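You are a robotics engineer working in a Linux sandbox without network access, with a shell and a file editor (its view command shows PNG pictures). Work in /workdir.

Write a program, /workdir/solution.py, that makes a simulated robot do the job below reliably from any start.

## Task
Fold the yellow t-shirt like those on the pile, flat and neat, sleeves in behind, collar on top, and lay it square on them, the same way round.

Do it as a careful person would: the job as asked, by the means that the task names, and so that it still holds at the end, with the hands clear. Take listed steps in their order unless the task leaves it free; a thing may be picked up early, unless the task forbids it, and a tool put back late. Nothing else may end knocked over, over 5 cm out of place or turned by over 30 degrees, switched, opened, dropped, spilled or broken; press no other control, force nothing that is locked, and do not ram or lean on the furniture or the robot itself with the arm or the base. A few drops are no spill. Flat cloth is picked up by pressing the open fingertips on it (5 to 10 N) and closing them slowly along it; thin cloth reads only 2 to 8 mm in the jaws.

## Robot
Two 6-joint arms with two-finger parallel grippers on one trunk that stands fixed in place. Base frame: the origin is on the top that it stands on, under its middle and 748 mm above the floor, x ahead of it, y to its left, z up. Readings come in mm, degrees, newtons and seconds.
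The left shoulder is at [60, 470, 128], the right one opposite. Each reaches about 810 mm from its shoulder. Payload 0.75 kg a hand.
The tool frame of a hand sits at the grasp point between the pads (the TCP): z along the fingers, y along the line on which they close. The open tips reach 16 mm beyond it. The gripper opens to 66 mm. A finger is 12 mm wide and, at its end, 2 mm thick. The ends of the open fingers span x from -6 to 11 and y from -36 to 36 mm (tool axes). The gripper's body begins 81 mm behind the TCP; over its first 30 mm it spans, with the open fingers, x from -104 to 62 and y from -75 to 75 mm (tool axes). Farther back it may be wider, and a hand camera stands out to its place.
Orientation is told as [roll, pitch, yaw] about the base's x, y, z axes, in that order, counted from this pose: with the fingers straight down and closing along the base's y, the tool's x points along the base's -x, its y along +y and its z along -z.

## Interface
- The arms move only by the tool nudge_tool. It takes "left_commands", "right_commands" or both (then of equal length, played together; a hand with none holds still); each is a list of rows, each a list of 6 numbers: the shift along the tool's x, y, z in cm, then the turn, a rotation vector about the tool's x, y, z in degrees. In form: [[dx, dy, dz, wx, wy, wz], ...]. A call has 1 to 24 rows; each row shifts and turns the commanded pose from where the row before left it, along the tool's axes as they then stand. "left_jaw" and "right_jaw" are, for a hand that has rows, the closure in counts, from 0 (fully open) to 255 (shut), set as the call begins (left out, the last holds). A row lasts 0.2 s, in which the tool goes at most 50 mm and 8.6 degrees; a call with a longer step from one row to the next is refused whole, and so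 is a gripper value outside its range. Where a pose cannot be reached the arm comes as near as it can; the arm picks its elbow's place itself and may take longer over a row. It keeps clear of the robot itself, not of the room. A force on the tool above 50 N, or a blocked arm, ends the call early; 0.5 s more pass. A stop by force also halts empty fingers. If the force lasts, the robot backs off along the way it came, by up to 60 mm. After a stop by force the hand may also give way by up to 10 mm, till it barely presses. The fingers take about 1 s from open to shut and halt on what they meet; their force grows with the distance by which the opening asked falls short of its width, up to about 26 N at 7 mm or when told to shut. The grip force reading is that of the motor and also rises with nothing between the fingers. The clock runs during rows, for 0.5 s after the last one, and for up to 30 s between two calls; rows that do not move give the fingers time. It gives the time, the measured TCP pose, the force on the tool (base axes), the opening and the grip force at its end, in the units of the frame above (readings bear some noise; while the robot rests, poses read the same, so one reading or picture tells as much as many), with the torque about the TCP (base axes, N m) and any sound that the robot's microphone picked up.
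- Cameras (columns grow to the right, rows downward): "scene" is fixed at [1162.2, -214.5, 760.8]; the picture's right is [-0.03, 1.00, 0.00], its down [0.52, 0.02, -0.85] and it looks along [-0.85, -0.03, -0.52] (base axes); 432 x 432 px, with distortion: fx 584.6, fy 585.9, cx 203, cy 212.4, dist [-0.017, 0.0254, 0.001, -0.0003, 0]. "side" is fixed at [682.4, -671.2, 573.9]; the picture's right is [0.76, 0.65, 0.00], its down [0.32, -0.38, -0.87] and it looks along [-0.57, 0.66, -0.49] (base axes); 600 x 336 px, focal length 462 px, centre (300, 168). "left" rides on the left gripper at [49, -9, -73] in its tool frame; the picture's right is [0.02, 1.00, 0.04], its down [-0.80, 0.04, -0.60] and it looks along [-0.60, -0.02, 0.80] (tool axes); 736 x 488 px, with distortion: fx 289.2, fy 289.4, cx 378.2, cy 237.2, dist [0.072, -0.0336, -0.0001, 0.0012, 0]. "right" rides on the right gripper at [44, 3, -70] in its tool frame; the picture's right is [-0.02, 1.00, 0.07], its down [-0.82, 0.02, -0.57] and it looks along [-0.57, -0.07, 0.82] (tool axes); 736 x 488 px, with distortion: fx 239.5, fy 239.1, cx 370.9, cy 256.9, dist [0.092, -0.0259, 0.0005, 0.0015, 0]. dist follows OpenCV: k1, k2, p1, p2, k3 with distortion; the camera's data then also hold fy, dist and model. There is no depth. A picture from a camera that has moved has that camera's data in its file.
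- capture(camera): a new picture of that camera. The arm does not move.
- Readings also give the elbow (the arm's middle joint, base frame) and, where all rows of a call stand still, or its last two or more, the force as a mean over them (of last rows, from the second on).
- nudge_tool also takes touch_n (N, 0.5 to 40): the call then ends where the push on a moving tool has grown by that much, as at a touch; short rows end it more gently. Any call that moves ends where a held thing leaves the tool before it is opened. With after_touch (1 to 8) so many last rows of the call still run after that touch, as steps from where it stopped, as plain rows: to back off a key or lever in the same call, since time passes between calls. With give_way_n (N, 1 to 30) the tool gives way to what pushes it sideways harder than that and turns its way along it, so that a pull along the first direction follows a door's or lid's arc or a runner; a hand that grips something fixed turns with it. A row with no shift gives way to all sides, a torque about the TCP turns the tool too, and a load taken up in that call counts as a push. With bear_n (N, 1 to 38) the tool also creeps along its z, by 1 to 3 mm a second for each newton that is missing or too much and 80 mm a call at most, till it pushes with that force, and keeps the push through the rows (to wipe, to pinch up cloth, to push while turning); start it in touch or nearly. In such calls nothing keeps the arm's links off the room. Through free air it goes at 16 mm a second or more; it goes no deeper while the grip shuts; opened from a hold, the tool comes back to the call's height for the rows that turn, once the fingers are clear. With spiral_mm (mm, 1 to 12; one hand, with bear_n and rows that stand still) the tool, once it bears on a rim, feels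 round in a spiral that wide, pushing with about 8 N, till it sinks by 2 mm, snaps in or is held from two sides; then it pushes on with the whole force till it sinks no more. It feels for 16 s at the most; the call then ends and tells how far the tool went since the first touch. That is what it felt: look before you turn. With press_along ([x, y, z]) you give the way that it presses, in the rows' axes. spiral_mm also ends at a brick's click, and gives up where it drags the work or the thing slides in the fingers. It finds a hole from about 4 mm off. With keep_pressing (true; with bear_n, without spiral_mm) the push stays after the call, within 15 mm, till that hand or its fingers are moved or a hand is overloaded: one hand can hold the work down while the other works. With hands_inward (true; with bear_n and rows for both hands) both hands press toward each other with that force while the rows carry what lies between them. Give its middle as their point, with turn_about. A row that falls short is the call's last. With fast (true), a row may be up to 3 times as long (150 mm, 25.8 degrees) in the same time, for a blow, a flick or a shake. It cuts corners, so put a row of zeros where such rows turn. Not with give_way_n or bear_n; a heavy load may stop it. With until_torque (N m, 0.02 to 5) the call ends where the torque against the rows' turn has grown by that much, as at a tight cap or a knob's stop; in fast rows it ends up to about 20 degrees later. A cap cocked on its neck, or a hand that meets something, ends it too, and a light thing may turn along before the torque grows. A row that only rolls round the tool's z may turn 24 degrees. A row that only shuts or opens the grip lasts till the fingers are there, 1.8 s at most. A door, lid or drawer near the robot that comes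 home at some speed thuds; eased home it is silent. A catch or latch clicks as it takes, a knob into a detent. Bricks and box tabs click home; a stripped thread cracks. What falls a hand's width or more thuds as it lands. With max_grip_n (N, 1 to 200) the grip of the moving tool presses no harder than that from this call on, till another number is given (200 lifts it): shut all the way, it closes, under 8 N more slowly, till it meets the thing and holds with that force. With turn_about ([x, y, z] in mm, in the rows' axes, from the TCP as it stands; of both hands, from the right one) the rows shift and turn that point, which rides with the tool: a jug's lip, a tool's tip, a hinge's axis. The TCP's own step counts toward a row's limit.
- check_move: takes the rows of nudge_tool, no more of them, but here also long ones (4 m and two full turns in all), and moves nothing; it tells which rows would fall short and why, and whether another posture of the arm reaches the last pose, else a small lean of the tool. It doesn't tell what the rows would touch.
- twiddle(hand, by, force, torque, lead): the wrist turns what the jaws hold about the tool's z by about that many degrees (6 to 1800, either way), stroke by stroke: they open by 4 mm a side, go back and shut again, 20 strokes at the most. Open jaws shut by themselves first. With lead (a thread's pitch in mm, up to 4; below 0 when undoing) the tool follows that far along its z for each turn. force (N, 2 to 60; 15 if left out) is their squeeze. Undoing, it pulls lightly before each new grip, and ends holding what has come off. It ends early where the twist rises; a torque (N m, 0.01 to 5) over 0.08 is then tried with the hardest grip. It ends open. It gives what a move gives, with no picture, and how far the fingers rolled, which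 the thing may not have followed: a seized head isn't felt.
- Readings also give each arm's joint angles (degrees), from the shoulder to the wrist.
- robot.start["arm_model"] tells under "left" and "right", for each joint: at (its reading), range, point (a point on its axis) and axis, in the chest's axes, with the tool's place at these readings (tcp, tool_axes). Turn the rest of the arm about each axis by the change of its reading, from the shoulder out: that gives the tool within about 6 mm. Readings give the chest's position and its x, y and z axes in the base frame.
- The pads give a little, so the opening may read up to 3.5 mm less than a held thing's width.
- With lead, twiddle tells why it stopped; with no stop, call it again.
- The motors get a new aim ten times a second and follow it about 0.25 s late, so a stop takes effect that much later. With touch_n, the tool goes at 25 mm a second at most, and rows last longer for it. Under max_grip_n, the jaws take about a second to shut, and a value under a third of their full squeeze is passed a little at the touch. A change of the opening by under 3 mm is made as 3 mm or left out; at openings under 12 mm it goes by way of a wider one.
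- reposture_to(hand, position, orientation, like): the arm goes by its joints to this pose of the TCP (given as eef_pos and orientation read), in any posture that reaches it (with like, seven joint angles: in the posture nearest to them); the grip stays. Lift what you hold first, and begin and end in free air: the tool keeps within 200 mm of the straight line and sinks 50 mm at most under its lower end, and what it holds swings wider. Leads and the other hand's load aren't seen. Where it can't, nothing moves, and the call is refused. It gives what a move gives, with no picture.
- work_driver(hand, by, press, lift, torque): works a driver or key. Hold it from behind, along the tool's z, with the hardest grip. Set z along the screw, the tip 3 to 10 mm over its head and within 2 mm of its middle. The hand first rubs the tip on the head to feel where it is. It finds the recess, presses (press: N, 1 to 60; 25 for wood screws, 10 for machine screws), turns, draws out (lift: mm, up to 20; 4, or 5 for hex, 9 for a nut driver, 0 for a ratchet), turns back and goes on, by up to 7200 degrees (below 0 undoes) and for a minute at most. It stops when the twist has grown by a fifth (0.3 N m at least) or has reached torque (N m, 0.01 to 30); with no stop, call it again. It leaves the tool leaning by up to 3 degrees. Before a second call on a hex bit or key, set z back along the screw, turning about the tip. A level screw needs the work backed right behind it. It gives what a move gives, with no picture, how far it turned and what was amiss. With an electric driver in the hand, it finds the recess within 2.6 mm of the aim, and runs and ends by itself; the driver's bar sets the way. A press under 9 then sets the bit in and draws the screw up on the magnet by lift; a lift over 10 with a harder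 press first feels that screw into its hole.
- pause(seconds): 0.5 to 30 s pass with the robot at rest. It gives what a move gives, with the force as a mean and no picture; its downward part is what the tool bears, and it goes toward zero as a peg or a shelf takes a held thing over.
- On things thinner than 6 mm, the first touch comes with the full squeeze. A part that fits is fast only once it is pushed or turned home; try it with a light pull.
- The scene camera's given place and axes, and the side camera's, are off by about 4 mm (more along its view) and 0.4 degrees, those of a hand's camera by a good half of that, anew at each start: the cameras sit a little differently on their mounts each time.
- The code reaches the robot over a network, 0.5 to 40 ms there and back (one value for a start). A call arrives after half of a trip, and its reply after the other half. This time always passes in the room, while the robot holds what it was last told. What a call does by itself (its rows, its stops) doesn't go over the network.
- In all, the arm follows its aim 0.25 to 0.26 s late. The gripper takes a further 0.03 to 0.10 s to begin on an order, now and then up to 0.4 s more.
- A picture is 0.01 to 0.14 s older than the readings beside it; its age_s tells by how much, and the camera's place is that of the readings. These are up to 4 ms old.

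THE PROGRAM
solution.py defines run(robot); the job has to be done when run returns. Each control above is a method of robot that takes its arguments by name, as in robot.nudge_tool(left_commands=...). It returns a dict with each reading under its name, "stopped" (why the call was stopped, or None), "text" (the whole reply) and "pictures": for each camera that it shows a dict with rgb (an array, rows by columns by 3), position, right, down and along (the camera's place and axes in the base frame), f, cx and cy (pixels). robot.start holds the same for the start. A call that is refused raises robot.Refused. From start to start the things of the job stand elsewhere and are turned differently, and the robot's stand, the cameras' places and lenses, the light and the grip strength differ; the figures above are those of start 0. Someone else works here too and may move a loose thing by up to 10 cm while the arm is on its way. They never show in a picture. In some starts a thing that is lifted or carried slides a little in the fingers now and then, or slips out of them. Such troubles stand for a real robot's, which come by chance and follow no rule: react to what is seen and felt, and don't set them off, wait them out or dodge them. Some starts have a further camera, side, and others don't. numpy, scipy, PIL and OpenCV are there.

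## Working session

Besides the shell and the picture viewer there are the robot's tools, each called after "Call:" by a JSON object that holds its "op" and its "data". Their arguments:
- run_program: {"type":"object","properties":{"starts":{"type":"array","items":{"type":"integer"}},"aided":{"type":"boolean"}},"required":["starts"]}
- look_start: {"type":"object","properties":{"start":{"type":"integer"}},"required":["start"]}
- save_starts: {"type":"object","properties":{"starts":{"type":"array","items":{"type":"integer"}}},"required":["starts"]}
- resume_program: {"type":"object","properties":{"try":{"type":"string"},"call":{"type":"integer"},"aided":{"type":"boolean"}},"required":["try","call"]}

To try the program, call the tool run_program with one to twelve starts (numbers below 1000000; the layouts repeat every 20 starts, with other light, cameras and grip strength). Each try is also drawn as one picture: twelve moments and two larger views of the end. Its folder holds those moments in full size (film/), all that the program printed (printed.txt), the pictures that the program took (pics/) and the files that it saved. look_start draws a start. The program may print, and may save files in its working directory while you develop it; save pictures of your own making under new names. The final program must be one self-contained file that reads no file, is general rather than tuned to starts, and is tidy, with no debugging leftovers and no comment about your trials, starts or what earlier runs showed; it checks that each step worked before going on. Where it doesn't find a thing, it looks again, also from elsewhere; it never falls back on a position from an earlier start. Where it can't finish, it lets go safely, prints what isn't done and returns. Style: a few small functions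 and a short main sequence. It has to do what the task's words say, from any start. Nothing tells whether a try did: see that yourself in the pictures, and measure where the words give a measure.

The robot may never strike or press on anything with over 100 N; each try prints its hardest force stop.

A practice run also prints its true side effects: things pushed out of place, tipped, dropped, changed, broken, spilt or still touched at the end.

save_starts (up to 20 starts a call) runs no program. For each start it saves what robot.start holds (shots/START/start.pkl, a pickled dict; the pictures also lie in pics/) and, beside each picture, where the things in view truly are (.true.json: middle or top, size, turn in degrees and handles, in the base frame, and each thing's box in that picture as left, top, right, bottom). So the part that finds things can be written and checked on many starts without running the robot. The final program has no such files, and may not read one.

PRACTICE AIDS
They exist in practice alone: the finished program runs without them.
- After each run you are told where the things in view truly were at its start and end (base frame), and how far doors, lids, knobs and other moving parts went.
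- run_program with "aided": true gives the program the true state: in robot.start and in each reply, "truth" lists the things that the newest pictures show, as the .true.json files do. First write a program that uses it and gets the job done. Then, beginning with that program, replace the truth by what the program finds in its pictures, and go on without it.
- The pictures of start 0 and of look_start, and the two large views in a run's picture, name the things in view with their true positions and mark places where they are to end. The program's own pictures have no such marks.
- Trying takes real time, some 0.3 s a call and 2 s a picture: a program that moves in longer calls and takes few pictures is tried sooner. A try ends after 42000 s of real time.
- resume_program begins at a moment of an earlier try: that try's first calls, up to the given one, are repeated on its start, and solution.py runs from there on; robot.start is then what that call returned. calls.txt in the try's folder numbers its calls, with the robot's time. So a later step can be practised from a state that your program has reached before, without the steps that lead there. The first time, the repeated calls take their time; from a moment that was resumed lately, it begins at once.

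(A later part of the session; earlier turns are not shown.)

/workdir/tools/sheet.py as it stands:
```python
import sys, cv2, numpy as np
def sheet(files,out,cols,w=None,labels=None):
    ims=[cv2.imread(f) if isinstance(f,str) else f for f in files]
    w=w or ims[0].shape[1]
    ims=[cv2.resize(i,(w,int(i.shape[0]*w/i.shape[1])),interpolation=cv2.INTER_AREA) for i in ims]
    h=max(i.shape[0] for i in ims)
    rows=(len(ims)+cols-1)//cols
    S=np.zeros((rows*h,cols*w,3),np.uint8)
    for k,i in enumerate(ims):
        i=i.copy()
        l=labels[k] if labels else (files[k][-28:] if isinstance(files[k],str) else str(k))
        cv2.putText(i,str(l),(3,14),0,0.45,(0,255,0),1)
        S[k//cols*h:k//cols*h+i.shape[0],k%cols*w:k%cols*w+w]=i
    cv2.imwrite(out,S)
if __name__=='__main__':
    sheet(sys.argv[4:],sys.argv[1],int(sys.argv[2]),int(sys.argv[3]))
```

```bash
cd /workdir && cat src/vision.py src/shapes.py src/dbg.py src/opts.py build.sh tools/ed.py
```

```text
# ---------------------------------------------------------------- seeing

FINGER = np.array([[[13, 30, 19], [-8, 30, 19], [13, 40, 19]], [[22, 30, -75], [-18, 30, -75], [30, 85, -75]]], float)
ERROR_SIZES = np.array([1.0, 0.7, 0.8, 2.2, 1.6, 2.2, 2.5, 2.5, 3.0, 0.25, 0.25, 0.25])
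CELL, CORNER, CELLS = 2.0, -150 - 700j, (500, 650)
EYE, GAZE = np.array([47.0, 0.0, -72.0]), np.array([-0.29, 0.0, 0.957])


class View:
    """A picture of a hand's camera, sorted into yellow cloth (1), hidden (0) and anything else (-1)."""

    def __init__(self, hand, picture, tip, axes):
        self.hand, self.joints = hand, inverse(hand, tip, axes)[0]
        self.place = axes.T @ (picture["position"] - tip)
        self.facing = axes.T @ np.transpose([picture["right"], picture["down"], picture["along"]])
        self.lens = np.array([[picture["f"], 0, picture["cx"]], [0, picture.get("fy", picture["f"]), picture["cy"]], [0, 0, 1]])
        self.bend = np.array(picture.get("dist", np.zeros(5)), float)
        red, green, blue = cv2.split(cv2.GaussianBlur(picture["rgb"].astype(np.float32), (0, 0), 0.8) + 6)
        hidden = np.ones(red.shape, np.uint8)
        hidden[2:-2, 2:-2] = 0
        for side in (1, -1):
            finger = np.linspace(*FINGER * [1, side, 1], 30).reshape(-1, 3) - TIP
            spots = self.pixels((finger - self.place) @ self.facing, bent=False)
            cv2.fillConvexPoly(hidden, cv2.convexHull(spots[np.isfinite(spots[:, 0])].astype(np.int32)), 1)
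        yellowness, redness = np.log(green / blue), np.log(red / green)
        sure = (redness > -0.15) & (redness < yellowness - 0.05) & (green > 45) & (hidden == 0)
        sure &= yellowness > np.clip(0.7 * np.percentile(yellowness * sure, 99), 0.25, 0.5)
        level, tint, bright = np.median([yellowness[sure], redness[sure], green[sure]], 1) if sure.any() else (1, 0.3, 100)
        yellow = (yellowness - 1.5 * np.maximum(redness - tint, 0) > 0.5 * level) & (redness > -0.15) & (green > 0.25 * bright)
        dark = ((green < 0.3 * bright) & ~yellow).astype(np.uint8)
        hidden |= cv2.dilate(cv2.erode(dark, np.ones((9, 9))), np.ones((15, 15)))
        self.label = np.where(hidden, 0, np.where(yellow, 1, -1)).astype(np.float32)
        self.glow = green - blue

    def pixels(self, points, bent=True):
        """Picture places of points in the camera's frame; NaN where they are out of its sight."""
        x, y = np.moveaxis(points[..., :2] / np.where(points[..., 2:] > 1, points[..., 2:], np.nan), -1, 0)
        if bent:
            k1, k2, p1, p2, k3 = self.bend
            r = x * x + y * y
            gain = np.where((r < 4) & (3 * k1 * r + 5 * k2 * r * r > -0.6), 1 + r * (k1 + r * (k2 + r * k3)), np.nan)
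            x, y = x * gain + 2 * p1 * x * y + p2 * (r + 2 * x * x), y * gain + 2 * p2 * x * y + p1 * (r + 2 * y * y)
        return np.stack([x, y], -1) * self.lens.diagonal()[:2] + self.lens[:2, 2]

    def pose(self, errors):
        """Where the camera truly stood, given the errors of the joints and of the camera's mount."""
        error = errors[self.hand]
        tip, axes = forward(self.hand, self.joints + error[:6])
        return tip + axes @ (self.place + error[6:9]), axes @ Rotation.from_rotvec(error[9:], degrees=True).as_matrix() @ self.facing

    def labels(self, errors, points):
        eye, axes = self.pose(errors)
        spots = np.nan_to_num(self.pixels((points - eye) @ axes), nan=-9).astype(np.float32)
        return cv2.remap(self.label, spots, None, cv2.INTER_LINEAR)

    def edge_rays(self):
        """Pairs of rays, in the camera's frame, through points on the cloth's edges and a step along them."""
        pairs = [np.zeros((1, 2, 2))]
        blind = cv2.dilate((self.label == 0).astype(np.uint8), np.ones((9, 9)))
        for line in cv2.findContours((self.label > 0).astype(np.uint8), cv2.RETR_EXTERNAL, cv2.CHAIN_APPROX_NONE)[0]:
            if cv2.contourArea(line) > 600:
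                line = line[:, 0]
                along = ndimage.gaussian_filter1d(line.astype(float), 3, axis=0, order=1, mode="wrap")
                along /= np.linalg.norm(along, axis=1, keepdims=True) + 1e-9
                across, steps = along[:, ::-1] * [1, -1], np.arange(-3, 3.5, 0.5)
                slope = np.diff(sample(self.glow.T, line + steps[:, None, None] * across), axis=0) ** 2 + 1e-9
                exact = line + across * ((steps[1:] - 0.25) @ slope / slope.sum(0))[:, None]
                pairs.append(np.stack([exact, exact + along], 1)[blind[line[:, 1], line[:, 0]] == 0][::3])
        pairs = np.concatenate(pairs)
        flat = cv2.undistortPointsIter(pairs.reshape(-1, 1, 2), self.lens, self.bend, None, None, (3, 30, 1e-6))
        flat = flat.reshape(-1, 2, 2)[1:]
        return np.insert(flat[(flat[:, 0] ** 2).sum(1) < 2], 2, 1, axis=2)


def sample(image, points):
    return ndimage.map_coordinates(image, np.moveaxis(points, -1, 0), order=1, mode="nearest")


def calibrate(views, belongs):
    """Joint and camera errors and the cloth's height that make its edges agree in all views, and their misfit."""
    sizes = np.r_[ERROR_SIZES, ERROR_SIZES, 8.0]
    rays, state = [view.edge_rays() for view in views], np.zeros(25)

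    def unpack(values):
        return dict(zip(HANDS, np.split((values * sizes)[:24], 2))), values[24] * sizes[24]

    def ground(values):
        errors, height = unpack(values)
        cast = [(eye, pairs @ axes.T) for pairs, (eye, axes) in zip(rays, (view.pose(errors) for view in views))]
        return [eye[:2] + ray[..., :2] * (height - eye[2]) / np.minimum(ray[..., 2:], -1e-3) for eye, ray in cast]

    rays = [pairs[belongs(spots[:, 0] @ [1, 1j])] for pairs, spots in zip(rays, ground(state))]
    owner = np.repeat(np.arange(len(views)), [len(pairs) for pairs in rays])
    for slack in (30, 20, 12, 8, 5, 3, 2, 1.5, 1, 1, 1):
        spots, ahead = np.moveaxis(np.concatenate(ground(state)), 1, 0)
        normals = (ahead - spots)[:, ::-1] * [1, -1] / np.linalg.norm(ahead - spots, axis=1, keepdims=True)
        moves = np.stack([np.concatenate(ground(state + step))[:, 0] - spots for step in np.eye(25) / 100], -1) * 100
        keys, rows, gaps = np.c_[spots, (10 + 2 * slack) * normals], [], []
        for k in np.unique(owner):
            distance, nearest = cKDTree(keys[owner == k]).query(keys)
            i = np.flatnonzero((owner != k) & (distance < 5 + 2.5 * slack))
            j = np.flatnonzero(owner == k)[nearest[i]]
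            rows.append(np.einsum("na,nab->nb", normals[j], moves[i] - moves[j]))
            gaps.append((normals[j] * (spots[i] - spots[j])).sum(1))
        rows, gaps = np.concatenate(rows), np.concatenate(gaps)
        weighted = rows.T * 0.3 / len(views) / (slack ** 2 + gaps ** 2)
        state -= np.linalg.solve(weighted @ rows + np.eye(25), weighted @ gaps + state)
    return *unpack(state), np.median(abs(gaps))


LEFT_HALF = np.array([0, 151j, 230 + 151j, 218 + 187j, 299 + 238j, 358 + 138j, 384 + 70j, 398 + 50j, 388 + 25j, 385])
SHIRT = np.r_[LEFT_HALF, LEFT_HALF[-2::-1].conj()]
PRINT = np.array([232 + 45j, 245 + 60j, 290 + 10j, 312 - 10j, 280 - 35j, 232 - 52j])
NECK, MIDDLE = 385, 200


def trimmed(left=np.inf, right=np.inf, below=0.0):
    """The shirt's outline with its sides or its lower part folded away."""
    return np.maximum(SHIRT.real, below) + 1j * np.clip(SHIRT.imag, -right, left)


FOLDED = trimmed(84, 84, 207)


def border(outline):
    """Points along an outline and their outward normals."""
    sides = [(a, b, int(abs(b - a) / 8)) for a, b in zip(outline, outline[1:]) if abs(b - a) > 14]
    return (np.concatenate([a + (b - a) * (np.arange(n) + 0.5) / n for a, b, n in sides]),
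            np.concatenate([[1j * (b - a) / abs(b - a)] * n for a, b, n in sides]))


def beyond(corners, spots):
    """How far spots lie outside the convex hull of the corners (negative inside)."""
    faces = ConvexHull(xyz(corners)[:, :2]).equations
    return (xyz(spots, 1.0) @ faces.T).max(-1)


class Plan:
    """Several views merged into a plan of the table at one height: cloth 1, unseen 0, else -1."""

    def __init__(self, views, errors, height):
        spots = CORNER + CELL * (np.arange(CELLS[0])[:, None] + 1j * np.arange(CELLS[1]))
        labels = np.array([view.labels(errors, xyz(spots, height)) for view in views])
        self.cells = np.sign(np.where(labels < 0, 1.6 * labels, labels).sum(0))
        self.dbg = views, errors, height #DBG

    def cloth(self, spots):
        return sample(self.cells, xyz((spots - CORNER) / CELL)[..., :2])

    def edge(self, frame, points, normals, reach):
        """How far along its normal the cloth's edge lies from each point of a frame; NaN where none is seen."""
        steps = np.arange(-reach, reach + 1.0)[:, None]
        values = self.cloth(frame.at(points + steps * normals))
        crossing = (values[1:-2] > 0) & (values[2:-1] <= 0) & (values[3:] < 0)
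        nearest = np.argmin(np.where(crossing, abs(steps[1:-2]), np.inf), 0)
        return np.where(crossing.any(0), nearest + 1.5 - reach, np.nan)

    def search(self, outline, avoid=None):
        """The frame in which an outline with the print on its chest matches best, and how well (up to 1)."""
        coarse = cv2.resize(self.cells, None, fx=0.2, fy=0.2, interpolation=cv2.INTER_AREA)
        spots = CORNER + CELL * (2 + 2j + 5 * (np.arange(len(coarse))[:, None] + 1j * np.arange(coarse.shape[1])))
        if avoid is not None:
            coarse[beyond(avoid, spots) < 0] = -1
        middle, found = (outline.real.min() + NECK) / 2, []
        for angle in range(-180, 180, 8):
            body, mark = (cv2.fillPoly(np.zeros((71, 71), np.float32), [np.int32(
                1.6 * xyz(spin(angle) * (corners - middle))[:, 1::-1] + 560)], 1, shift=4) for corners in (outline, PRINT))
            kernel = 2 * body - cv2.dilate(body, np.ones((7, 7))) - 2.5 * mark
            scores = cv2.filter2D(coarse, -1, kernel / abs(kernel).sum(), borderType=cv2.BORDER_CONSTANT)
            found.append((scores.max(), angle, spots.flat[scores.argmax()] - spin(angle) * middle))
        score, angle, origin = max(found)
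        return self.fit(Frame(origin, angle), *border(outline)), score

    def fit(self, frame, points, normals, slacks=(15, 10, 6, 4, 3)):
        """The frame, moved so that these points of it lie on the cloth's edges."""
        slopes = np.c_[normals.real, normals.imag, (1j * (points - points.mean()) / normals).real / 100]
        for slack in slacks:
            gaps = self.edge(frame, points, normals, 10 + 2 * slack)
            weighted = slopes.T * np.nan_to_num(1 / (1 + (gaps / slack) ** 2))
            x, y, turn = np.linalg.solve(weighted @ slopes + 0.2 * np.eye(3), weighted @ np.nan_to_num(gaps))
            angle = frame.angle + np.degrees(turn / 100)
            frame = Frame(frame.at(points.mean() + x + 1j * y) - spin(angle) * points.mean(), angle)
        return frame

    def fit_near(self, frame, outline, spot):
        """The frame of the cloth round one spot of an outline, which a rumple may have pulled aside."""
        points, normals = border(outline)
        near = abs(points - spot) < 200
        points, normals = points[near], normals[near]
        x, y, turn = combinations(np.arange(-66, 67, 6), np.arange(-66, 67, 6), np.arange(-32, 33, 4))
        origins, angles = frame.at(spot + x + 1j * y - spin(turn) * spot), frame.angle + turn
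        inside, outside = (self.cloth(Frame(origins, angles).at((points + step * normals)[:, None])) for step in (-6, 6))
        best = np.argmax(np.average(inside - outside, 0, np.exp(-abs(points - spot) / 200))
                         - np.hypot(x, y) / 250 - abs(turn) / 250)
        return self.fit(Frame(origins[best], angles[best]), points, normals, (4, 3, 3))


def viewpoint(hand, target, floor, offset, wrist, distance):
    """A reachable pose whose camera looks at the target from about that offset and distance."""
    yaw, tilt, roll, far = combinations(np.arange(0, 360, 15), np.arange(-45, 31, 7.5), np.arange(-37.5, 38, 7.5),
                                        distance - np.arange(0, 121, 40))
    axes = attitude(yaw, tilt, roll)
    eye = target - far[:, None] * (axes @ GAZE)
    tip = eye + axes @ (TIP - EYE)
    cost = (np.linalg.norm((eye - target - xyz(offset))[:, :2], axis=1) + 1.2 * (distance - far)
            + 2 * abs(inverse(hand, tip, axes)[0][:, 5] - wrist)
            + 100 * (strain(hand, tip, axes, floor) + np.maximum(170 - tip[:, 2], 0) + np.maximum(130 - tip[:, 0], 0)))
    return tip[cost.argmin()], axes[cost.argmin()]




import time, pickle
T0=time.time(); NPLAN=[0]
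np.set_printoptions(linewidth=250,suppress=True,precision=1,legacy='1.25')
def short(x):
    if isinstance(x,(complex,np.complexfloating)): return f'({x.real:.0f},{x.imag:.0f})'
    if isinstance(x,(float,np.floating)): return f'{x:.2f}' if abs(x)<2 else f'{x:.1f}'
    if isinstance(x,dict): return '{'+' '.join(f'{k}:{short(v)}' for k,v in x.items())+'}'
    if isinstance(x,(tuple,list)): return '['+' '.join(map(short,x))+']'
    return str(x)
def dbg(*a):
    with open('log.txt','a') as f: print(*map(short,a),file=f)
def log_move(a, poses):
    l=a.readings; out=[f"[{time.time()-T0:.0f}] t{l['clock']}"]
    for h in poses:
        p,R=a.reading(h)
        out+=[h[0],a.aim(h)[0].round().astype(int),'e',(p-a.sent[h][0]).round().astype(int),round(np.degrees(Rotation.from_matrix(R@a.sent[h][1].T).magnitude())),'Fz',str(l[h+'_force'][2]),'w',str(l[h+'_grip_width']),'|']
    dbg(*out,l['stopped'] or '',*[x for x in l['text'].split('\n') if 'short' in x or 'reach' in x or 'sound' in x or 'slid' in x])
def dbg_view(v,p): v.rgb=p['rgb']; return v
def dbg_warp(views,errors,P):
    acc=np.zeros(P.shape); n=np.zeros(P.shape[:2]+(1,))
    for v in views:
        eye,ax=v.pose(errors); uv=np.nan_to_num(v.pixels((P-eye)@ax),nan=-9).astype(np.float32)
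        w=((cv2.remap(v.label,uv,None,0)!=0)+1e-4)[...,None]*np.where(n>.5,1e-6,1); acc+=w*cv2.remap(np.ascontiguousarray(v.rgb),uv,None,2); n+=w
    im=(acc/n)[...,::-1]; return np.clip(im*(215/np.percentile(im[...,2],92)),0,255).astype(np.uint8).copy()
def dbg_plan(name,plan,frame,outline,*info):
    dbg(name,frame,*info); views,errors,h=plan.dbg
    L=np.arange(440,-50,-1.)[:,None]+1j*np.arange(270,-270,-1.); im=dbg_warp(views,errors,xyz(frame.at(L),h))
    cv2.polylines(im,[np.int32(np.c_[270-outline.imag,440-outline.real])],True,(0,0,255)); NPLAN[0]+=1
    cv2.imwrite(f'plan{NPLAN[0]:02d}_{name}.png',im)
def dbg_edges(plan,frame,stage):
    P=np.dot([1,1j],combinations(np.arange(222,340,2),np.arange(-68,69,2))); c=np.average(P,weights=(plan.cloth(frame.at(P))<0)+1e-9); A=np.array([25,190,345])
    dbg('edges',stage,c,*([82+plan.edge(frame,A+82j*s,1j*s,45) for s in (1,-1)][:stage-1] if stage else []))
def dbg_snap(bench):
    r=bench.robot.capture(camera='scene')
    if 'side' in bench.robot.start['pictures']: bench.robot.capture(camera='side')
    for t in r.get('truth',[]):
        if t['name'].startswith('yellow'): dbg('   T',{k:t[k] for k in('own_corners','neck','top_z')})
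def dbg_truth(bench):
    p=bench.pile
    T=bench.robot.capture(camera='left').get('truth',[]) if 'truth' in bench.robot.start else []
    P=sorted([t for t in T if t['name'].startswith('folded')],key=lambda t:-t['centre'][2]); F=Frame(complex(*P[0]['centre'][:2]),P[0]['yaw']+90) if P else Frame(p.at(303),p.angle)
    for t in T:
        if t['name'].startswith('yellow'): dbg('END',{k:[F.local(complex(*c[:2])) for c in np.reshape(t[k],(-1,3))] for k in('centre','corners','own_corners','neck')},round(t['top_z']-bench.table-62),t['lies_open'],'pile',F.local(p.at(303)),round(t['centre'][2]-P[0]['centre'][2]-10) if P else 0)
def dbg_end(bench):
    p=bench.pile; z=bench.pile_top+22
    views=bench.look('left',p.at(300),z,[(0,0,380)])
    L=np.arange(440,165,-.5)[:,None]+1j*np.arange(135,-135,-.5); im=dbg_warp(views,bench.arms.errors,xyz(p.at(L),z))
    cv2.polylines(im,[np.int32(2*np.c_[135-FOLDED.imag,440-FOLDED.real])],True,(0,0,255),2); cv2.imwrite('end_top.png',im)
    for k,(h,off) in enumerate((('left',-280j),('right',-80+300j))):
        v=bench.look(h,p.at(300),z,[(off*spin(p.angle),0,340)])[0]; eye,ax=v.pose(bench.arms.errors)
        d=xyz(p.at(300),z-15)-eye; r=np.cross(d,[0,0,1]); r/=np.linalg.norm(r); u=np.cross(d,r); u/=np.linalg.norm(u)
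        g=np.arange(-150,150,.6); cv2.imwrite(f'end_side{k}.png',dbg_warp([v],bench.arms.errors,eye+d+g[None,:,None]*r+g[50:-50,None,None]*u))
def dbg_start(bench):
    V.update(BASE); T=[t for t in bench.robot.start.get('truth',[]) if t['name'].startswith('yellow')]
    n=int(np.argmin([np.linalg.norm(np.array(T[0]['own_corners'])[:,:2].ravel()-c) for c in LAYOUTS])) if T else -1
    n=int(__import__("os").environ.get("LAYOUT",n)); V.update(OPTS.get(n,{})); dbg('VAR',' '.join(f'{k}{v}' for k,v in OPTS.get(n,{}).items() if np.isscalar(v)))
V={}
LAYOUTS=[[56, -33, 45, -334, 375, -382, 368, 31], [99, -159, 292, -390, 578, -255, 282, 98], [84, -54, 106, -355, 421, -405, 403, 23], [205, -37, 185, -337, 486, -435, 508, 21], [78, -48, 96, -348, 406, -410, 379, 50], [228, -34, 209, -333, 435, -291, 540, 23], [90, -56, 106, -356, 416, -420, 391, 40], [67, 20, 86, -280, 397, -337, 340, -54], [98, -148, 291, -372, 576, -232, 280, -76], [81, -43, 47, -342, 343, -456, 394, 2], [123, -175, 41, -335, 348, -411, 339, 48], [57, -32, 79, -332, 334, -273, 358, 67], [188, -36, 222, -335, 525, -357, 484, 76], [83, -143, 271, -233, 558, -250, 272, 111], [83, -48, 91, -349, 400, -420, 387, 40], [92, -151, 278, -386, 356, -171, 285, 101], [77, -56, 104, -356, 416, -409, 375, 50], [80, -48, 92, -349, 401, -416, 382, 44], [90, -127, 281, -360, 567, -223, 298, -45], [241, 56, 232, -245, 520, -334, 552, 122]]
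BASE=dict(a=10,inset=36,s1=6,s2=6,curl=15,b0=184,b1=100,ro=38,tp=3,hl=0,peel=90,unc=0,wig=0,pat=0,sp=32)
OPTS={0:dict(pat=1),2:dict(pat=1,curl=8),3:dict(pat=2,unc=1),4:dict(unc=1,wig=15,pat=1),5:dict(pat=2),6:dict(curl=8,hl=-22),8:dict(unc=1,pat=2),9:dict(curl=0,pat=1),14:dict(peel=0,hl=-30,unc=1),16:dict(curl=8,wig=15,unc=1),17:dict(curl=8,sp=48,pat=2),19:dict(pat=1,curl=8)}
#!/bin/sh
cd /workdir
if [ "$1" = final ]; then cat src/head.py src/motion.py src/vision.py src/shapes.py src/task.py | grep -v '#DBG' > solution.py
else cat src/head.py src/motion.py src/vision.py src/shapes.py src/task.py src/dbg.py src/opts.py > solution.py; fi
python3 -c "import solution" && wc -l solution.py
def sub(f,*pairs):
    p=f'/workdir/src/{f}.py'; s=open(p).read()
    for a,b in zip(pairs[::2],pairs[1::2]):
        assert s.count(a)==1,(s.count(a),a); s=s.replace(a,b)
    open(p,'w').write(s)
def block(f,start,end,new):
    p=f'/workdir/src/{f}.py'; s=open(p).read(); assert s.count(start)==1,start; i=s.index(start); j=s.index(end,i+1) if end else len(s)
    open(p,'w').write(s[:i]+new+s[j:])
```

```bash
cd /workdir && ls; ls tries* runs* 2>/dev/null | head -40; cat tools/rep.py; cat tools/endtab.py; cat tools/fake.py | head -80
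```

```text
build.sh
lib0.py
log.txt
pics
runs
shots
solution.py
src
src_old
start0
tools
view
runs:
003_start16
004_start16
005_start14
005_start16
006_start14
006_start16
006_start4
006_start6
008_start116
008_start136
008_start156
008_start16
008_start176
008_start196
008_start216
008_start236
008_start36
008_start56
008_start76
008_start96
009_start21
009_start23
009_start24
009_start26
009_start29
009_start34
009_start37
009_start39
010_start40
010_start41
010_start42
010_start43
010_start45
010_start48
010_start50
010_start51
010_start53
010_start55
010_start57
import sys,glob,os,re,cv2,numpy as np; sys.path.insert(0,'/workdir/tools')
from sheet import sheet
run=sys.argv[1]; mode=sys.argv[2]; sel=sys.argv[3:]
D=[d for d in sorted(glob.glob(f'/workdir/runs/{run}_*'),key=lambda d:int(re.findall(r'start(\d+)',d)[0])) if os.path.exists(d+'/log.txt') and (not sel or d.split('start')[1] in sel)]
ims=[];L=[]; blank=np.zeros((490,540,3),np.uint8)
if mode=='plans':
    cols=[]
    for d in D:
        lines=[l for l in open(d+'/log.txt') if re.match('shirt|pile|close|SETB',l)]; k=0; fs=[]
        for l,nx in zip(lines,lines[1:]+['']):
            if l[:4] in('shir','pile'): k+=1
            if l.startswith('shirt') and not nx.startswith('shirt'): fs.append(f'{d}/plan{k:02d}_shirt.png')
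        cols.append(fs[1:])
    for d,c in zip(D,cols):
        for k,f in enumerate(c): ims.append(cv2.imread(f)); L.append(d.split('start')[1]+'.'+str(k+1))
    sheet(ims,'/workdir/view/a.png',min(8,len(ims)),200 if len(ims)>8 else 300 if len(ims)<6 else 220,L)
if mode=='end':
    for d in D:
        if not os.path.exists(d+'/end_top.png'): continue
        var=open(d+'/log.txt').readline()[4:].strip(); t=cv2.resize(cv2.imread(d+'/end_top.png'),(250,254),interpolation=cv2.INTER_AREA)
        s=np.vstack([cv2.resize(cv2.imread(f'{d}/end_side{k}.png') if os.path.exists(f'{d}/end_side{k}.png') else blank,(160,127),interpolation=cv2.INTER_AREA) for k in (0,1)])
        ims.append(np.hstack([t,s])); L.append(d.split('start')[1]+' '+var)
    sheet(ims,'/workdir/view/b.png',min(4,len(ims)),410,L)
if mode=='log':
    for d in D:
        print('==',d[14:]); os.system(f"grep -vE '^(\\[|   T|calib)|leans' {d}/log.txt | cut -c1-110")
import sys,glob,re,numpy as np
def nums(s): return np.array(list(map(float,re.findall(r'-?\d+\.?\d*',s))))
for run in sys.argv[1:]:
  for d in sorted(glob.glob(f'/workdir/runs/{run}_*'),key=lambda d:int(re.findall(r'start(\d+)',d)[0])):
    try: L=open(d+'/log.txt').read().split('\n')
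    except: continue
    E=[l for l in L if l.startswith('END')]
    if not E: print(d[14:],'-'); continue
    it=[i for i,l in enumerate(L) if l.startswith('   T')][-2]; T=nums(L[it]); c=T[:12].reshape(4,3)
    m=re.findall(r'[lr] \[([^\]]*)\]',L[it-1]); l,r=nums(m[0]),nums(m[1]); u=(r-l)/np.linalg.norm(r-l); w=np.cross(u,[0,0,1]); H=(c-(l+r)/2)@np.array([w,u,[0,0,-1]]).T
    e=nums(E[0]); cs=e[2:10].reshape(4,2); cs=cs[np.argsort(np.arctan2(cs[:,1],cs[:,0]))]
    st=nums([l for l in L if l.startswith('strip')][-1])
    print(d.split('start')[1],L[0][4:].ljust(22),'w',*re.findall(r'w (\d\.\d)',L[it-1]),'st',int(st[0]+st[1]),'hang',*['%d,%d,%d'%tuple(h) for h in H],'| collar %d %d fold %d %d x %d..%d'%(cs[2,1],cs[1,1],cs[3,1],cs[0,1],(cs[0,0]+cs[3,0])/2,e[18]),'slv %d,%d %d,%d'%tuple(e[14:18]),'top',int(e[20]),'mean',int(e[24]),*(['->',*nums(E[-1])[[20,24]].astype(int)] if len(E)>1 else []))
"""kinematic dry run with drawn pictures; the cloth follows the hands ideally"""
import sys,os,pickle,json,numpy as np,cv2,time
sys.path.insert(0,'/workdir'); import solution as S
from scipy.spatial.transform import Rotation
D=np.diag([-1.,1,-1])
import glob
def truth(n):
    T={}
    for f in glob.glob(f'/workdir/shots/{n%20}/pics/*.true.json'):
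        for t in json.load(open(f))['things']:
            if t['name'] not in T or t['centre'][2]>T[t['name']]['centre'][2]: T[t['name']]=t
    return T['yellow t-shirt'],T['folded yellow t-shirt']
class Fake:
    class Refused(Exception): pass
    def __init__(s,n):
        s.start=pickle.load(open(f'/workdir/shots/{n}/start.pkl','rb')); s.r=dict(s.start); s.r['text']=''
        T,P=truth(n); c=lambda v:complex(*v[:2]); oc=[c(v) for v in T['own_corners']]; N=c(T['neck'])
        a0,b0,a1,b1=(oc[1],N,-151j,385) if n==10 else (oc[0],N,151j,385) if n==13 else (oc[0],oc[1],151j,-151j)
        ang=np.angle((b0-a0)/(b1-a1),deg=True); s.f=S.Frame(a0-S.spin(ang)*a1,ang); s.z=P['centre'][2]-49
        s.p=S.Frame(c(P['centre'])-303*S.spin(P['yaw']+90),P['yaw']+90); s.lim=[999,999,0]; s.cut={7:(280+145j,90),8:(250+115j,68),18:(250+118j,68),10:(80+70j,135)}.get(n); s.held=None; s.sz=s.z
        s.mount={}
        for h in S.HANDS:
            p,R=s.pose(h); k=s.start['pictures'][h]; s.mount[h]=R.T@(k['position']-p),R.T@np.array([k['right'],k['down'],k['along']]).T
    def pose(s,h): return np.array(s.r[h+'_eef_pos']),Rotation.from_euler('xyz',s.r[h+'_orientation'],degrees=True).as_matrix()@D
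    def tip(s,h): p,R=s.pose(h); return p+R@S.TIP
    def shape(s):
        o=S.trimmed(*s.lim)
        if s.cut:
            o=np.concatenate([np.linspace(a,b,8) for a,b in zip(o,o[1:])]); F=S.Frame(*s.cut); l=F.local(o); o=o[l.real<=0]; o=np.r_[o,o[:1]]
        return o
    def pause(s,seconds): return s.r
    def capture(s,camera):
        if camera not in S.HANDS: return dict(s.r)
        k=dict(s.start['pictures'][camera]); p,R=s.pose(camera); e=p+R@s.mount[camera][0]; A=R@s.mount[camera][1]
        k.update(position=e,right=A[:,0],down=A[:,1],along=A[:,2],dist=np.zeros(5)); im=np.zeros((488,736,3),np.uint8); im[:]=(90,100,120)
        for f,o,z in ((s.p,S.FOLDED,s.z+57),(s.f,s.shape(),s.sz)):
            for o,col in ((o,(190,140,40)),(np.r_[S.PRINT,S.PRINT[:1]],(110,70,55))):
                o=np.concatenate([np.linspace(a,b,20) for a,b in zip(o,o[1:])]); q=(S.xyz(f.at(o),z)-e)@A; q=q[q[:,2]>5]
                if len(q)>2: cv2.fillPoly(im,[np.int32(16*(q[:,:2]/q[:,2:]*[k['f'],k['fy']]+[k['cx'],k['cy']]))],col,shift=4)
        k['rgb']=im; return dict(s.r,pictures={camera:k})
    def nudge_tool(s,**k):
        t=[complex(*s.tip(h)[:2]) for h in S.HANDS]
        if k.get('left_jaw')==193: s.cut=None
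        if k.get("right_jaw")==255 and not s.held: s.held=[s.f.local(x) for x in t]; s.high=0
        elif s.held and k.get('right_jaw',255)<255:
            a,b=s.held; ang=np.angle((t[1]-t[0])/(b-a),deg=True); s.f=S.Frame(t[0]-S.spin(ang)*a,ang); s.held=None
            if s.high>100:
                pass
                if abs(a-b)<200: s.lim[2]=a.real+10; s.sz=s.z+80
                else: s.lim[int(a.imag<0)]=max(82,abs(a.imag)-8)
        for h in S.HANDS:
            p,R=s.pose(h)
            for r in k.get(h+'_commands',[]):
                assert np.linalg.norm(r[:3])<=5 and np.linalg.norm(r[3:])<=8.6,r
                p=p+R@r[:3]*10; R=R@Rotation.from_rotvec(r[3:],degrees=True).as_matrix(); n=len(k[h+'_commands']); s.high=max(getattr(s,'high',0),p[2])
            s.r[h+'_eef_pos']=p; s.r[h+'_orientation']=Rotation.from_matrix(R@D).as_euler('xyz',degrees=True)
            s.r[h+'_force']=[0,0,10. if s.tip(h)[2]<s.z+4 else 0]
            if h+'_jaw' in k: s.r[h+'_grip_width']=max(3.5,round(66*(1-k[h+'_jaw']/255)))
        s.r['clock']=round(s.r['clock']+.5+.2*n,1); return s.r
if __name__=='__main__':
    for n in sys.argv[1:]:
        os.system(f'rm -rf /tmp/fake{n}; mkdir /tmp/fake{n}'); os.chdir(f'/tmp/fake{n}'); t=time.time(); f=Fake(int(n)); S.run(f); print(n,'clock',f.r['clock'],'cpu',round(time.time()-t))
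```

```bash
cd /workdir && python3 tools/rep.py 015 end && python3 tools/endtab.py 014 015; ls runs | tail -30
```

```text
120 peel90                 w 6.2 6.5 st 0 hang 3,30,147 4,-23,147 7,-30,126 16,-5,118 | collar 63 -93 fold 77 -70 x -83..88 slv 38,-41 40,-9 top 45 mean 20 -> 48 19
121 peel90 curl5           w 4.7 7.2 st 10 hang -6,57,140 0,-72,139 3,-17,128 -12,-19,106 | collar 92 -85 fold 94 -88 x -81..94 slv 45,-25 25,-23 top 45 mean 16
122 hl-30                  w 6.5 3.4 st 7 hang 30,99,156 82,-54,152 21,19,115 47,105,153 | collar 119 -89 fold 76 -77 x -89..82 slv 26,34 52,114 top 35 mean 13
123 again1 hl-30 curl5     w 5.9 6.2 st -8 hang 13,48,140 -12,-52,139 -13,-23,126 -24,-21,130 | collar 80 -79 fold 70 -78 x -84..94 slv 36,-27 23,-23 top 46 mean 15 -> 51 15
125                        w 7.4 7.0 st 5 hang 1,55,147 -9,-14,145 -33,0,115 -28,8,125 | collar 88 -72 fold 81 -86 x -97..103 slv -1,-10 21,10 top 50 mean 17 -> 38 12
128 tp8                    w 6.6 4.9 st 5 hang 5,77,142 3,-22,145 2,-2,117 1,47,141 | collar 101 -96 fold 96 -93 x -67..80 slv 25,4 42,51 top 48 mean 18
132 tp8 curl5              w 6.7 7.0 st -5 hang 22,36,145 -6,-31,142 -24,-45,102 -35,-18,122 | collar 83 -72 fold 71 -76 x -95..92 slv -4,-48 11,-24 top 53 mean 19 -> 53 19
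133 hl30 peel90            w 7.2 6.5 st -2 hang 64,11,128 9,-25,126 17,-20,121 16,9,122 | collar 75 -102 fold 79 -79 x -91..81 slv 40,-33 34,2 top 44 mean 20
135 rough1 peel-100        w 6.7 4.2 st 5 hang 13,89,160 2,-37,145 14,-27,135 5,17,123 | collar 100 -84 fold 87 -85 x -86..92 slv 48,-31 37,12 top 38 mean 14
136 hl30 curl5             w 6.8 6.2 st 6 hang 17,93,160 21,-63,143 4,-6,133 11,12,131 | collar 102 -93 fold 76 -88 x -93..91 slv 40,-14 42,8 top 40 mean 13
138 tp8 peel90             w 6.9 6.0 st -3 hang -12,99,168 17,-43,139 23,1,124 -18,24,126 | collar 72 -95 fold 77 -83 x -83..95 slv 45,-5 29,32 top 40 mean 14
139                        w 7.7 7.0 st -3 hang 7,28,146 10,-39,142 -19,-76,122 -12,-16,121 | collar 93 -56 fold 84 -71 x -82..105 slv 30,-78 32,-13 top 51 mean 16 -> 54 16
140 pat1                   w 6.1 6.4 st -3 hang 5,32,140 19,-13,140 25,1,140 1,21,130 | collar 80 -89 fold 66 -78 x -94..88 slv 58,-7 33,16 top 40 mean 15 -> 30 11
142 pat1 curl8             w 6.5 6.2 st 14 hang 33,63,161 18,-63,147 0,-101,125 24,23,139 | collar 117 -82 fold 94 -83 x -87..95 slv 34,-95 55,37 top 44 mean 18 -> 35 13
143 pat2 unc1              w 4.5 6.0 st -1 hang -13,25,142 -29,-57,134 14,-56,134 12,-20,118 | collar 100 -95 fold 71 -91 x -85..88 slv 59,-63 38,-18 top 53 mean 18 -> 60 17
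144 unc1 wig15 pat1        w 7.1 6.5 st 1 hang 58,52,126 62,-16,125 33,17,115 34,7,123 | collar 104 -94 fold 78 -78 x -97..85 slv 37,15 47,6 top 36 mean 14 -> 33 11
145 pat2                   w 6.6 6.9 st 5 hang 20,57,144 1,-40,140 -18,-45,119 -4,-16,115 | collar 97 -82 fold 79 -74 x -93..89 slv 23,-51 25,-23 top 49 mean 15 -> 43 13
146 curl8 hl-22            w 6.0 6.7 st 7 hang 10,34,146 23,-45,152 14,-49,122 -10,9,137 | collar 75 -82 fold 84 -80 x -94..78 slv 25,-46 21,16 top 42 mean 18
148 unc1 pat2              w 6.1 4.4 st 27 hang 16,53,142 15,-54,142 35,-39,131 40,34,128 | collar 96 -99 fold 90 -97 x -83..86 slv 54,-25 49,54 top 42 mean 15 -> 42 15
149 curl0 pat1             w 4.9 6.8 st 3 hang 24,43,144 7,-76,143 14,-84,130 -4,-7,127 | collar 90 -89 fold 81 -83 x -92..90 slv 49,-78 47,-14 top 36 mean 14 -> 32 11
154 peel0 hl-30 unc1       w 5.5 6.4 st 4 hang 4,36,140 0,-47,138 2,-13,139 -10,-17,123 | collar 87 -98 fold 84 -85 x -88..92 slv 47,-19 35,-24 top 39 mean 16
157 curl8 sp48 pat2        w 6.5 6.5 st 6 hang 18,39,147 26,-19,146 13,19,108 -5,-2,134 | collar 75 -93 fold 79 -79 x -92..84 slv 28,17 40,-10 top 37 mean 15 -> 37 15
159 pat1 curl8             w 4.1 6.2 st 0 hang -43,101,154 -15,-29,143 1,-12,137 -26,3,126 | collar 110 -64 fold 77 -82 x -68..105 slv 54,-8 30,13 top 53 mean 13 -> 39 11
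256 curl8 wig15 unc1       w 5.6 5.9 st 3 hang 22,61,148 10,-39,146 8,-49,130 9,-21,123 | collar 89 -99 fold 80 -84 x -85..97 slv 46,-54 38,-28 top 43 mean 15
013_start110
013_start111
013_start113
013_start115
013_start118
013_start119
014_start120
014_start121
014_start122
014_start123
014_start125
014_start128
014_start132
014_start133
014_start135
014_start136
014_start138
014_start139
015_start140
015_start142
015_start143
015_start144
015_start145
015_start146
015_start148
015_start149
015_start154
015_start157
015_start159
015_start256
```

View /workdir/view/b.png

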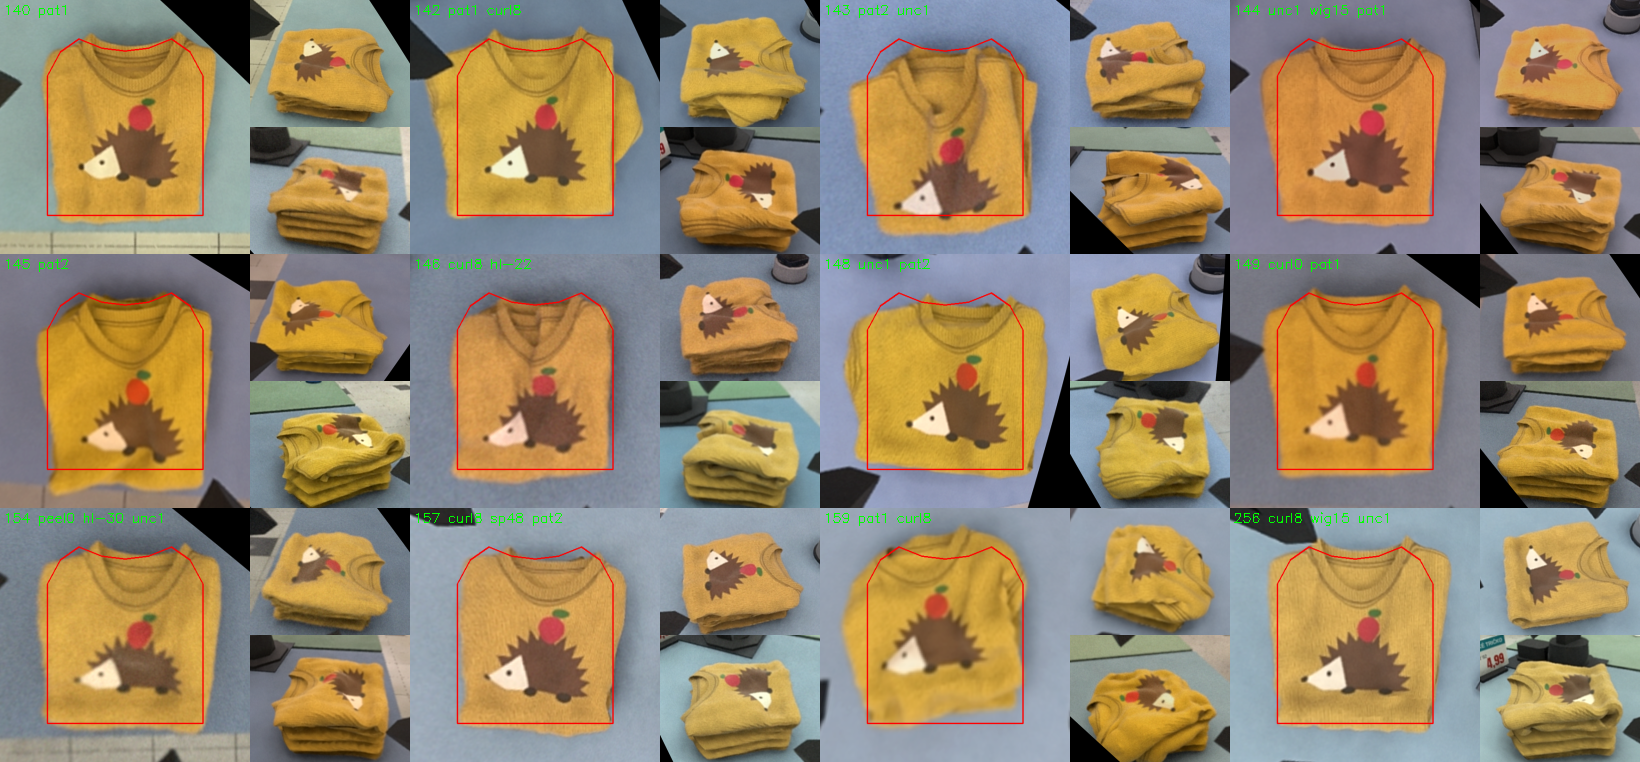

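```bash
cd /workdir && for s in 014_start139 015_start159 015_start143 015_start145 014_start132 015_start140 015_start142 015_start148; do echo == $s; grep -E '^(pile|landing|strip|place|edges|print)' runs/$s/log.txt | cut -c1-140; done; tail -32 runs/015_start159/log.txt | cut -c1-200
```

```text
== 014_start139
pile [(728,229) -188.7] (428,275) 0.74 56.5 80.9 207.5
place (285,-78) -90.0 4.9
pile [(727,229) -188.7] (427,275) 0.76 58.5 80.2 208.5
strip -0.50 -2.5 -3.5
landing 45.0 -52.5 (43,8) 396.4
print (29,4) 31.0 (265,2)
print (-10,3) 26.0 (265,2)
== 015_start159
pile [(726,229) -188.7] (427,275) 0.74 57.7 80.4 208.5
edges 0 (262,2)
edges 0 (262,2)
place (285,-78) -90.0 4.9
edges 2 (258,-9) [87.5 77.5 80.5]
edges 2 (260,-6) [88.5 79.5 81.5]
edges 2 (264,-7) [88.5 79.5 80.5]
edges 3 (261,-5) [83.5 79.5 82.5] [ nan 82.5 81.5]
edges 3 (257,-5) [84.5 79.5 82.5] [81.5 82.5 83.5]
pile [(727,230) -188.6] (427,275) 0.75 55.7 81.1 207.5
strip -0.50 0.50 -12.5
landing 45.0 -60.0 (47,10) 420.7
print (21,5) 31.0
print (30,9) 22.0
== 015_start143
pile [(706,235) -173.7] (405,202) 0.73 51.9 80.3 209.0
edges 0 (262,-1)
edges 0 (262,-1)
place (267,-132) -97.5 43.0
edges 2 (259,-12) [ nan 76.5 84.5]
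edges 2 (262,-9) [ nan 78.5 85.5]
edges 2 (261,-9) [60.5 77.5 83.5]
edges 3 (265,-10) [67.5 78.5 80.5] [ nan 76.5 89.5]
edges 3 (261,-10) [62.5 78.5 83.5] [75.5 76.5 87.5]
pile [(705,239) -172.9] (404,202) 0.76 50.9 80.3 208.5
strip 0.50 -1.50 -3.5
landing 37.5 -30.0 (26,0) 142.5
print (10,-9) 32.0
print (-18,-7) 28.0
== 015_start145
pile [(800,212) -178.9] (497,206) 0.73 49.6 81.4 207.5
edges 0 (261,2)
place (321,-132) -97.5 72.9
edges 2 (262,-4) [83.5 84.5 85.5]
edges 2 (262,-4) [84.5 83.5 86.5]
edges 3 (264,-3) [82.5 82.5 86.5] [80.5 83.5 85.5]
edges 3 (264,-3) [82.5 82.5 86.5] [81.5 83.5 85.5]
pile [(800,210) -179.3] (497,206) 0.79 50.6 81.0 207.0
strip 2.5 2.5 -0.50
landing 37.5 -60.0 (35,2) 234.5
print (10,-1) 27.0
print (-4,-14) 28.0
== 014_start132
pile [(667,296) -167.7] (371,231) 0.69 46.2 81.3 207.5
place (267,-96) -90.0 4.4
pile [(668,294) -168.1] (372,232) 0.71 48.2 80.9 208.0
strip -0.50 -4.5 -0.50
landing 37.5 -45.0 (29,0) 157.5
print (18,-4) 34.0 (265,1)
print (-4,-7) 34.0 (265,1)
== 015_start140
pile [(642,183) -181.2] (339,189) 0.74 47.8 81.5 207.5
edges 0 (261,2)
place (267,-132) -97.5 42.9
edges 2 (263,-5) [76.5 78.5 82.5]
edges 2 (263,-5) [76.5 78.5 82.5]
edges 3 (261,-5) [77.5 79.5 84.5] [77.5 80.5 85.5]
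pile [(643,180) -181.6] (340,189) 0.74 44.8 82.3 206.5
strip -1.50 -1.50 -6.5
landing 37.5 15.0 (18,0) 97.5
print (13,-7) 32.0
print (13,-9) 27.0
== 015_start142
pile [(517,227) -174.0] (216,195) 0.74 53.0 79.9 208.5
pile [(516,228) -173.4] (215,194) 0.77 49.0 81.6 208.5
edges 0 (256,-0)
edges 0 (256,-2)
place (303,-150) -105.0 98.8
edges 1 (263,-3)
place (303,-150) -105.0 98.8
edges 2 (261,-3) [ 82.5  92.5 103.5]
edges 2 (262,-3) [ 82.5  93.5 102.5]
edges 3 (263,-3) [ 83.5  92.5 103.5] [94.5 82.5 85.5]
edges 3 (264,-2) [ 83.5  94.5 105.5] [95.5 80.5 84.5]
pile [(517,226) -173.9] (215,194) 0.79 51.0 81.3 208.5
strip 12.5 1.50 -2.5
landing 37.5 37.5 (13,0) 75.0
print (7,-5) 25.0
print (9,-4) 16.0
== 015_start148
pile [(424,329) -151.6] (157,185) 0.67 45.7 81.7 207.5
edges 0 (259,-4)
edges 0 (258,-4)
edges 0 (263,0)
edges 0 (264,1)
place (321,-150) -105.0 113.9
edges 1 (255,-8)
place (321,-150) -105.0 113.9
edges 1 (258,-3)
place (321,-150) -105.0 113.9
edges 2 (259,-3) [ 92.5 102.5 116.5]
edges 2 (258,-3) [ 96.5 103.5 115.5]
edges 3 (258,-3) [ 91.5 101.5 124.5] [90.5 87.5 74.5]
pile [(424,329) -151.6] (157,185) 0.75 47.7 81.2 207.5
strip 22.0 5.5 -0.50
landing 37.5 15.0 (18,0) 97.5
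print (7,-20) 35.0
print (5,-20) 32.0
[683] t233.2 l [245 -71  53] e [ 3 -1  7] 1 Fz 1.8 w 66.0 | r [331 -74  53] e [4 1 3] 0 Fz 2.2 w 66.0 | 
close look 0.10 {left:[(245,-71) -1.82 45.0] right:[(331,-74) -181.8 45.0]}
[701] t235.2 l [245 -71  -4] e [ 4 -3  9] 1 Fz 5.4 w 60.0 | r [331 -74  -2] e [3 1 8] 1 Fz 13.5 w 59.8 | 
[713] t235.9 l [245 -71 -10] e [ 5 -4 15] 2 Fz 11.3 w 60.3 | r [331 -74  -1] e [3 1 7] 1 Fz 12.1 w 59.8 | 
[845] t243.1 l [245 -71 -10] e [ 7 -4 14] 2 Fz 12.0 w 5.1 | r [331 -74  -1] e [3 1 7] 1 Fz 8.6 w 6.9 | 
[948] t248.6 l [255  30 275] e [ 0 -1 -5] 1 Fz 0.9 w 4.1 | r [333  -7 275] e [-1  0  1] 0 Fz 0.8 w 6.4 | 
[1023] t253.1 l [372 316 205] e [-6  1 -1] 1 Fz -1.1 w 4.1 | r [359 231 205] e [ 3 -2  0] 1 Fz 0.6 w 6.2 | 
   T {own_corners:[[393.0 167.0 51.0] [385.0 300.0 62.0] [366.0 286.0 68.0] [391.0 266.0 79.0]] neck:[322.0 261.0 63.0] top_z:222.0}
[1076] t255.7 l [480 300  87] e [-3 -2  1] 1 Fz 1.3 w 4.1 | r [467 215  87] e [ 4 -2 -2] 1 Fz 1.8 w 6.2 | 
   T {own_corners:[[387.0 178.0 15.0] [390.0 301.0 62.0] [375.0 288.0 61.0] [396.0 266.0 66.0]] neck:[321.0 260.0 60.0] top_z:105.0}
[1111] t257.2 l [480 300  98] e [-3  0 -9] 1 Fz -2.5 w 38.0 | r [467 215 119] e [  4  -4 -27] 2 Fz -1.2 w 38.0 | 
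[1130] t259.0 l [470 346 167] e [-1 -1 -9] 1 Fz -2.7 w 38.2 | r [440 172 179] e [  3  -2 -26] 2 Fz -1.8 w 38.2 | 
[1134] t265.0 l [444 365 281] e [-1  3  0] 1 Fz -2.5 w 66.0 | r [ 420 -474  266] e [ 3  0 -3] 1 Fz 1.3 w 66.0 | 
[1135] t266.5 l [438 375 299] e [-2  3  1] 1 Fz -2.5 w 66.0 | r [ 330 -520  280] e [ 2 -3 -3] 1 Fz 0.3 w 66.0 | 
[1138] t270.8 l [368 311 351] e [ 3  1 -7] 1 Fz -2.0 w 66.0 | r [ 330 -520  280] e [ 2 -2 -2] 1 Fz 0.3 w 66.0 | 
[1141] t273.6 l [363 232 307] e [-1  1  3] 1 Fz 0.7 w 66.0 | r [ 330 -520  280] e [ 2 -3 -2] 1 Fz -0.1 w 66.0 | 
print (21,5) 31.0
END {centre:[(-2,20)] corners:[(106,-64) (65,110) (-84,77) (-53,-82)] own_corners:[(25,100) (41,-22) (54,-8) (30,13)] neck:[(105,31)]} 53 0.29 pile (0,-3) 13
[1145] t277.9 l [399 300 116] e [ 1 -1  6] 1 Fz 1.4 w 66.0 | r [ 330 -520  280] e [ 2 -2 -2] 1 Fz 0.7 w 66.0 | 
[1184] t283.2 l [417 273 116] e [-2 -1  0] 1 Fz -0.6 w 66.0 | 
[1218] t288.5 l [447 252 116] e [ -1   1 -10] 1 Fz -2.7 w 66.0 | 
[1248] t293.8 l [498 244  89] e [-1  2 -9] 1 Fz -1.5 w 66.0 | 
[1260] t294.8 l [498 244 116] e [ -1   1 -14] 1 Fz -2.0 w 66.0 | 
[1264] t297.5 l [438 375 299] e [ 3  4 -6] 1 Fz 0.3 w 66.0 | r [ 330 -520  280] e [ 2 -3 -2] 1 Fz 0.3 w 66.0 | 
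[1268] t301.8 l [368 311 351] e [ 2  1 -7] 1 Fz -1.2 w 66.0 | r [ 330 -520  280] e [ 2 -3 -2] 1 Fz 2.1 w 66.0 | 
[1270] t304.6 l [363 232 307] e [-1  1  3] 1 Fz 0.1 w 66.0 | r [ 330 -520  280] e [ 2 -3 -2] 1 Fz 0.8 w 66.0 | 
print (30,9) 22.0
END {centre:[(-1,19)] corners:[(110,-54) (63,108) (-93,71) (-53,-86)] own_corners:[(26,100) (42,-23) (53,-8) (30,13)] neck:[(109,30)]} 39 0.30 pile (0,-3) 11
[1275] t309.3 l [376 327 351] e [ 1  1 -5] 1 Fz 1.2 w 66.0 | r [ 330 -520  280] e [ 2 -3 -2] 1 Fz -0.6 w 66.0 | 
[1278] t312.2 l [439 423 271] e [0 3 3] 1 Fz 0.4 w 66.0 | r [ 330 -520  280] e [ 2 -3 -2] 1 Fz 1.6 w 66.0 | 
[1282] t316.9 l [330 430 280] e [-1  2 -2] 1 Fz 3.4 w 66.0 | r [390  81 219] e [-3 -2  0] 1 Fz 0.4 w 66.0 | 
[1286] t321.5 l [330 430 280] e [-1  2 -2] 1 Fz 2.3 w 66.0 | r [ 330 -520  280] e [ 0 -3 -2] 1 Fz 1.7 w 66.0 | 
```

```bash
cd /workdir && ls runs/015_start159 runs/015_start159/pics | head -80
```

```text
runs/015_start159:
calls.txt
end_side0.png
end_side1.png
end_top.png
film
film.png
log.txt
pics
plan01_pile.png
plan02_shirt.png
plan03_shirt.png
plan04_shirt.png
plan05_shirt.png
plan06_shirt.png
plan07_shirt.png
plan08_shirt.png
plan09_pile.png
printed.txt
solution.py

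runs/015_start159/pics:
000_left.json
000_left.png
000_right.json
000_right.png
000_scene.json
000_scene.png
000_side.json
000_side.png
003_left.json
003_left.png
007_left.json
007_left.png
011_right.json
011_right.png
015_right.json
015_right.png
018_right.json
018_right.png
020_right.json
020_right.png
023_right.json
023_right.png
025_right.json
025_right.png
029_left.json
029_left.png
031_left.json
031_left.png
034_left.json
034_left.png
036_left.json
036_left.png
039_left.json
039_left.png
041_left.json
041_left.png
044_left.json
044_left.png
047_right.json
047_right.png
051_right.json
051_right.png
053_right.json
053_right.png
056_right.json
056_right.png
060_left.json
060_left.png
061_right.json
061_right.png
071_scene.json
071_scene.png
072_side.json
072_side.png
078_right.json
078_right.png
082_right.json
082_right.png
```

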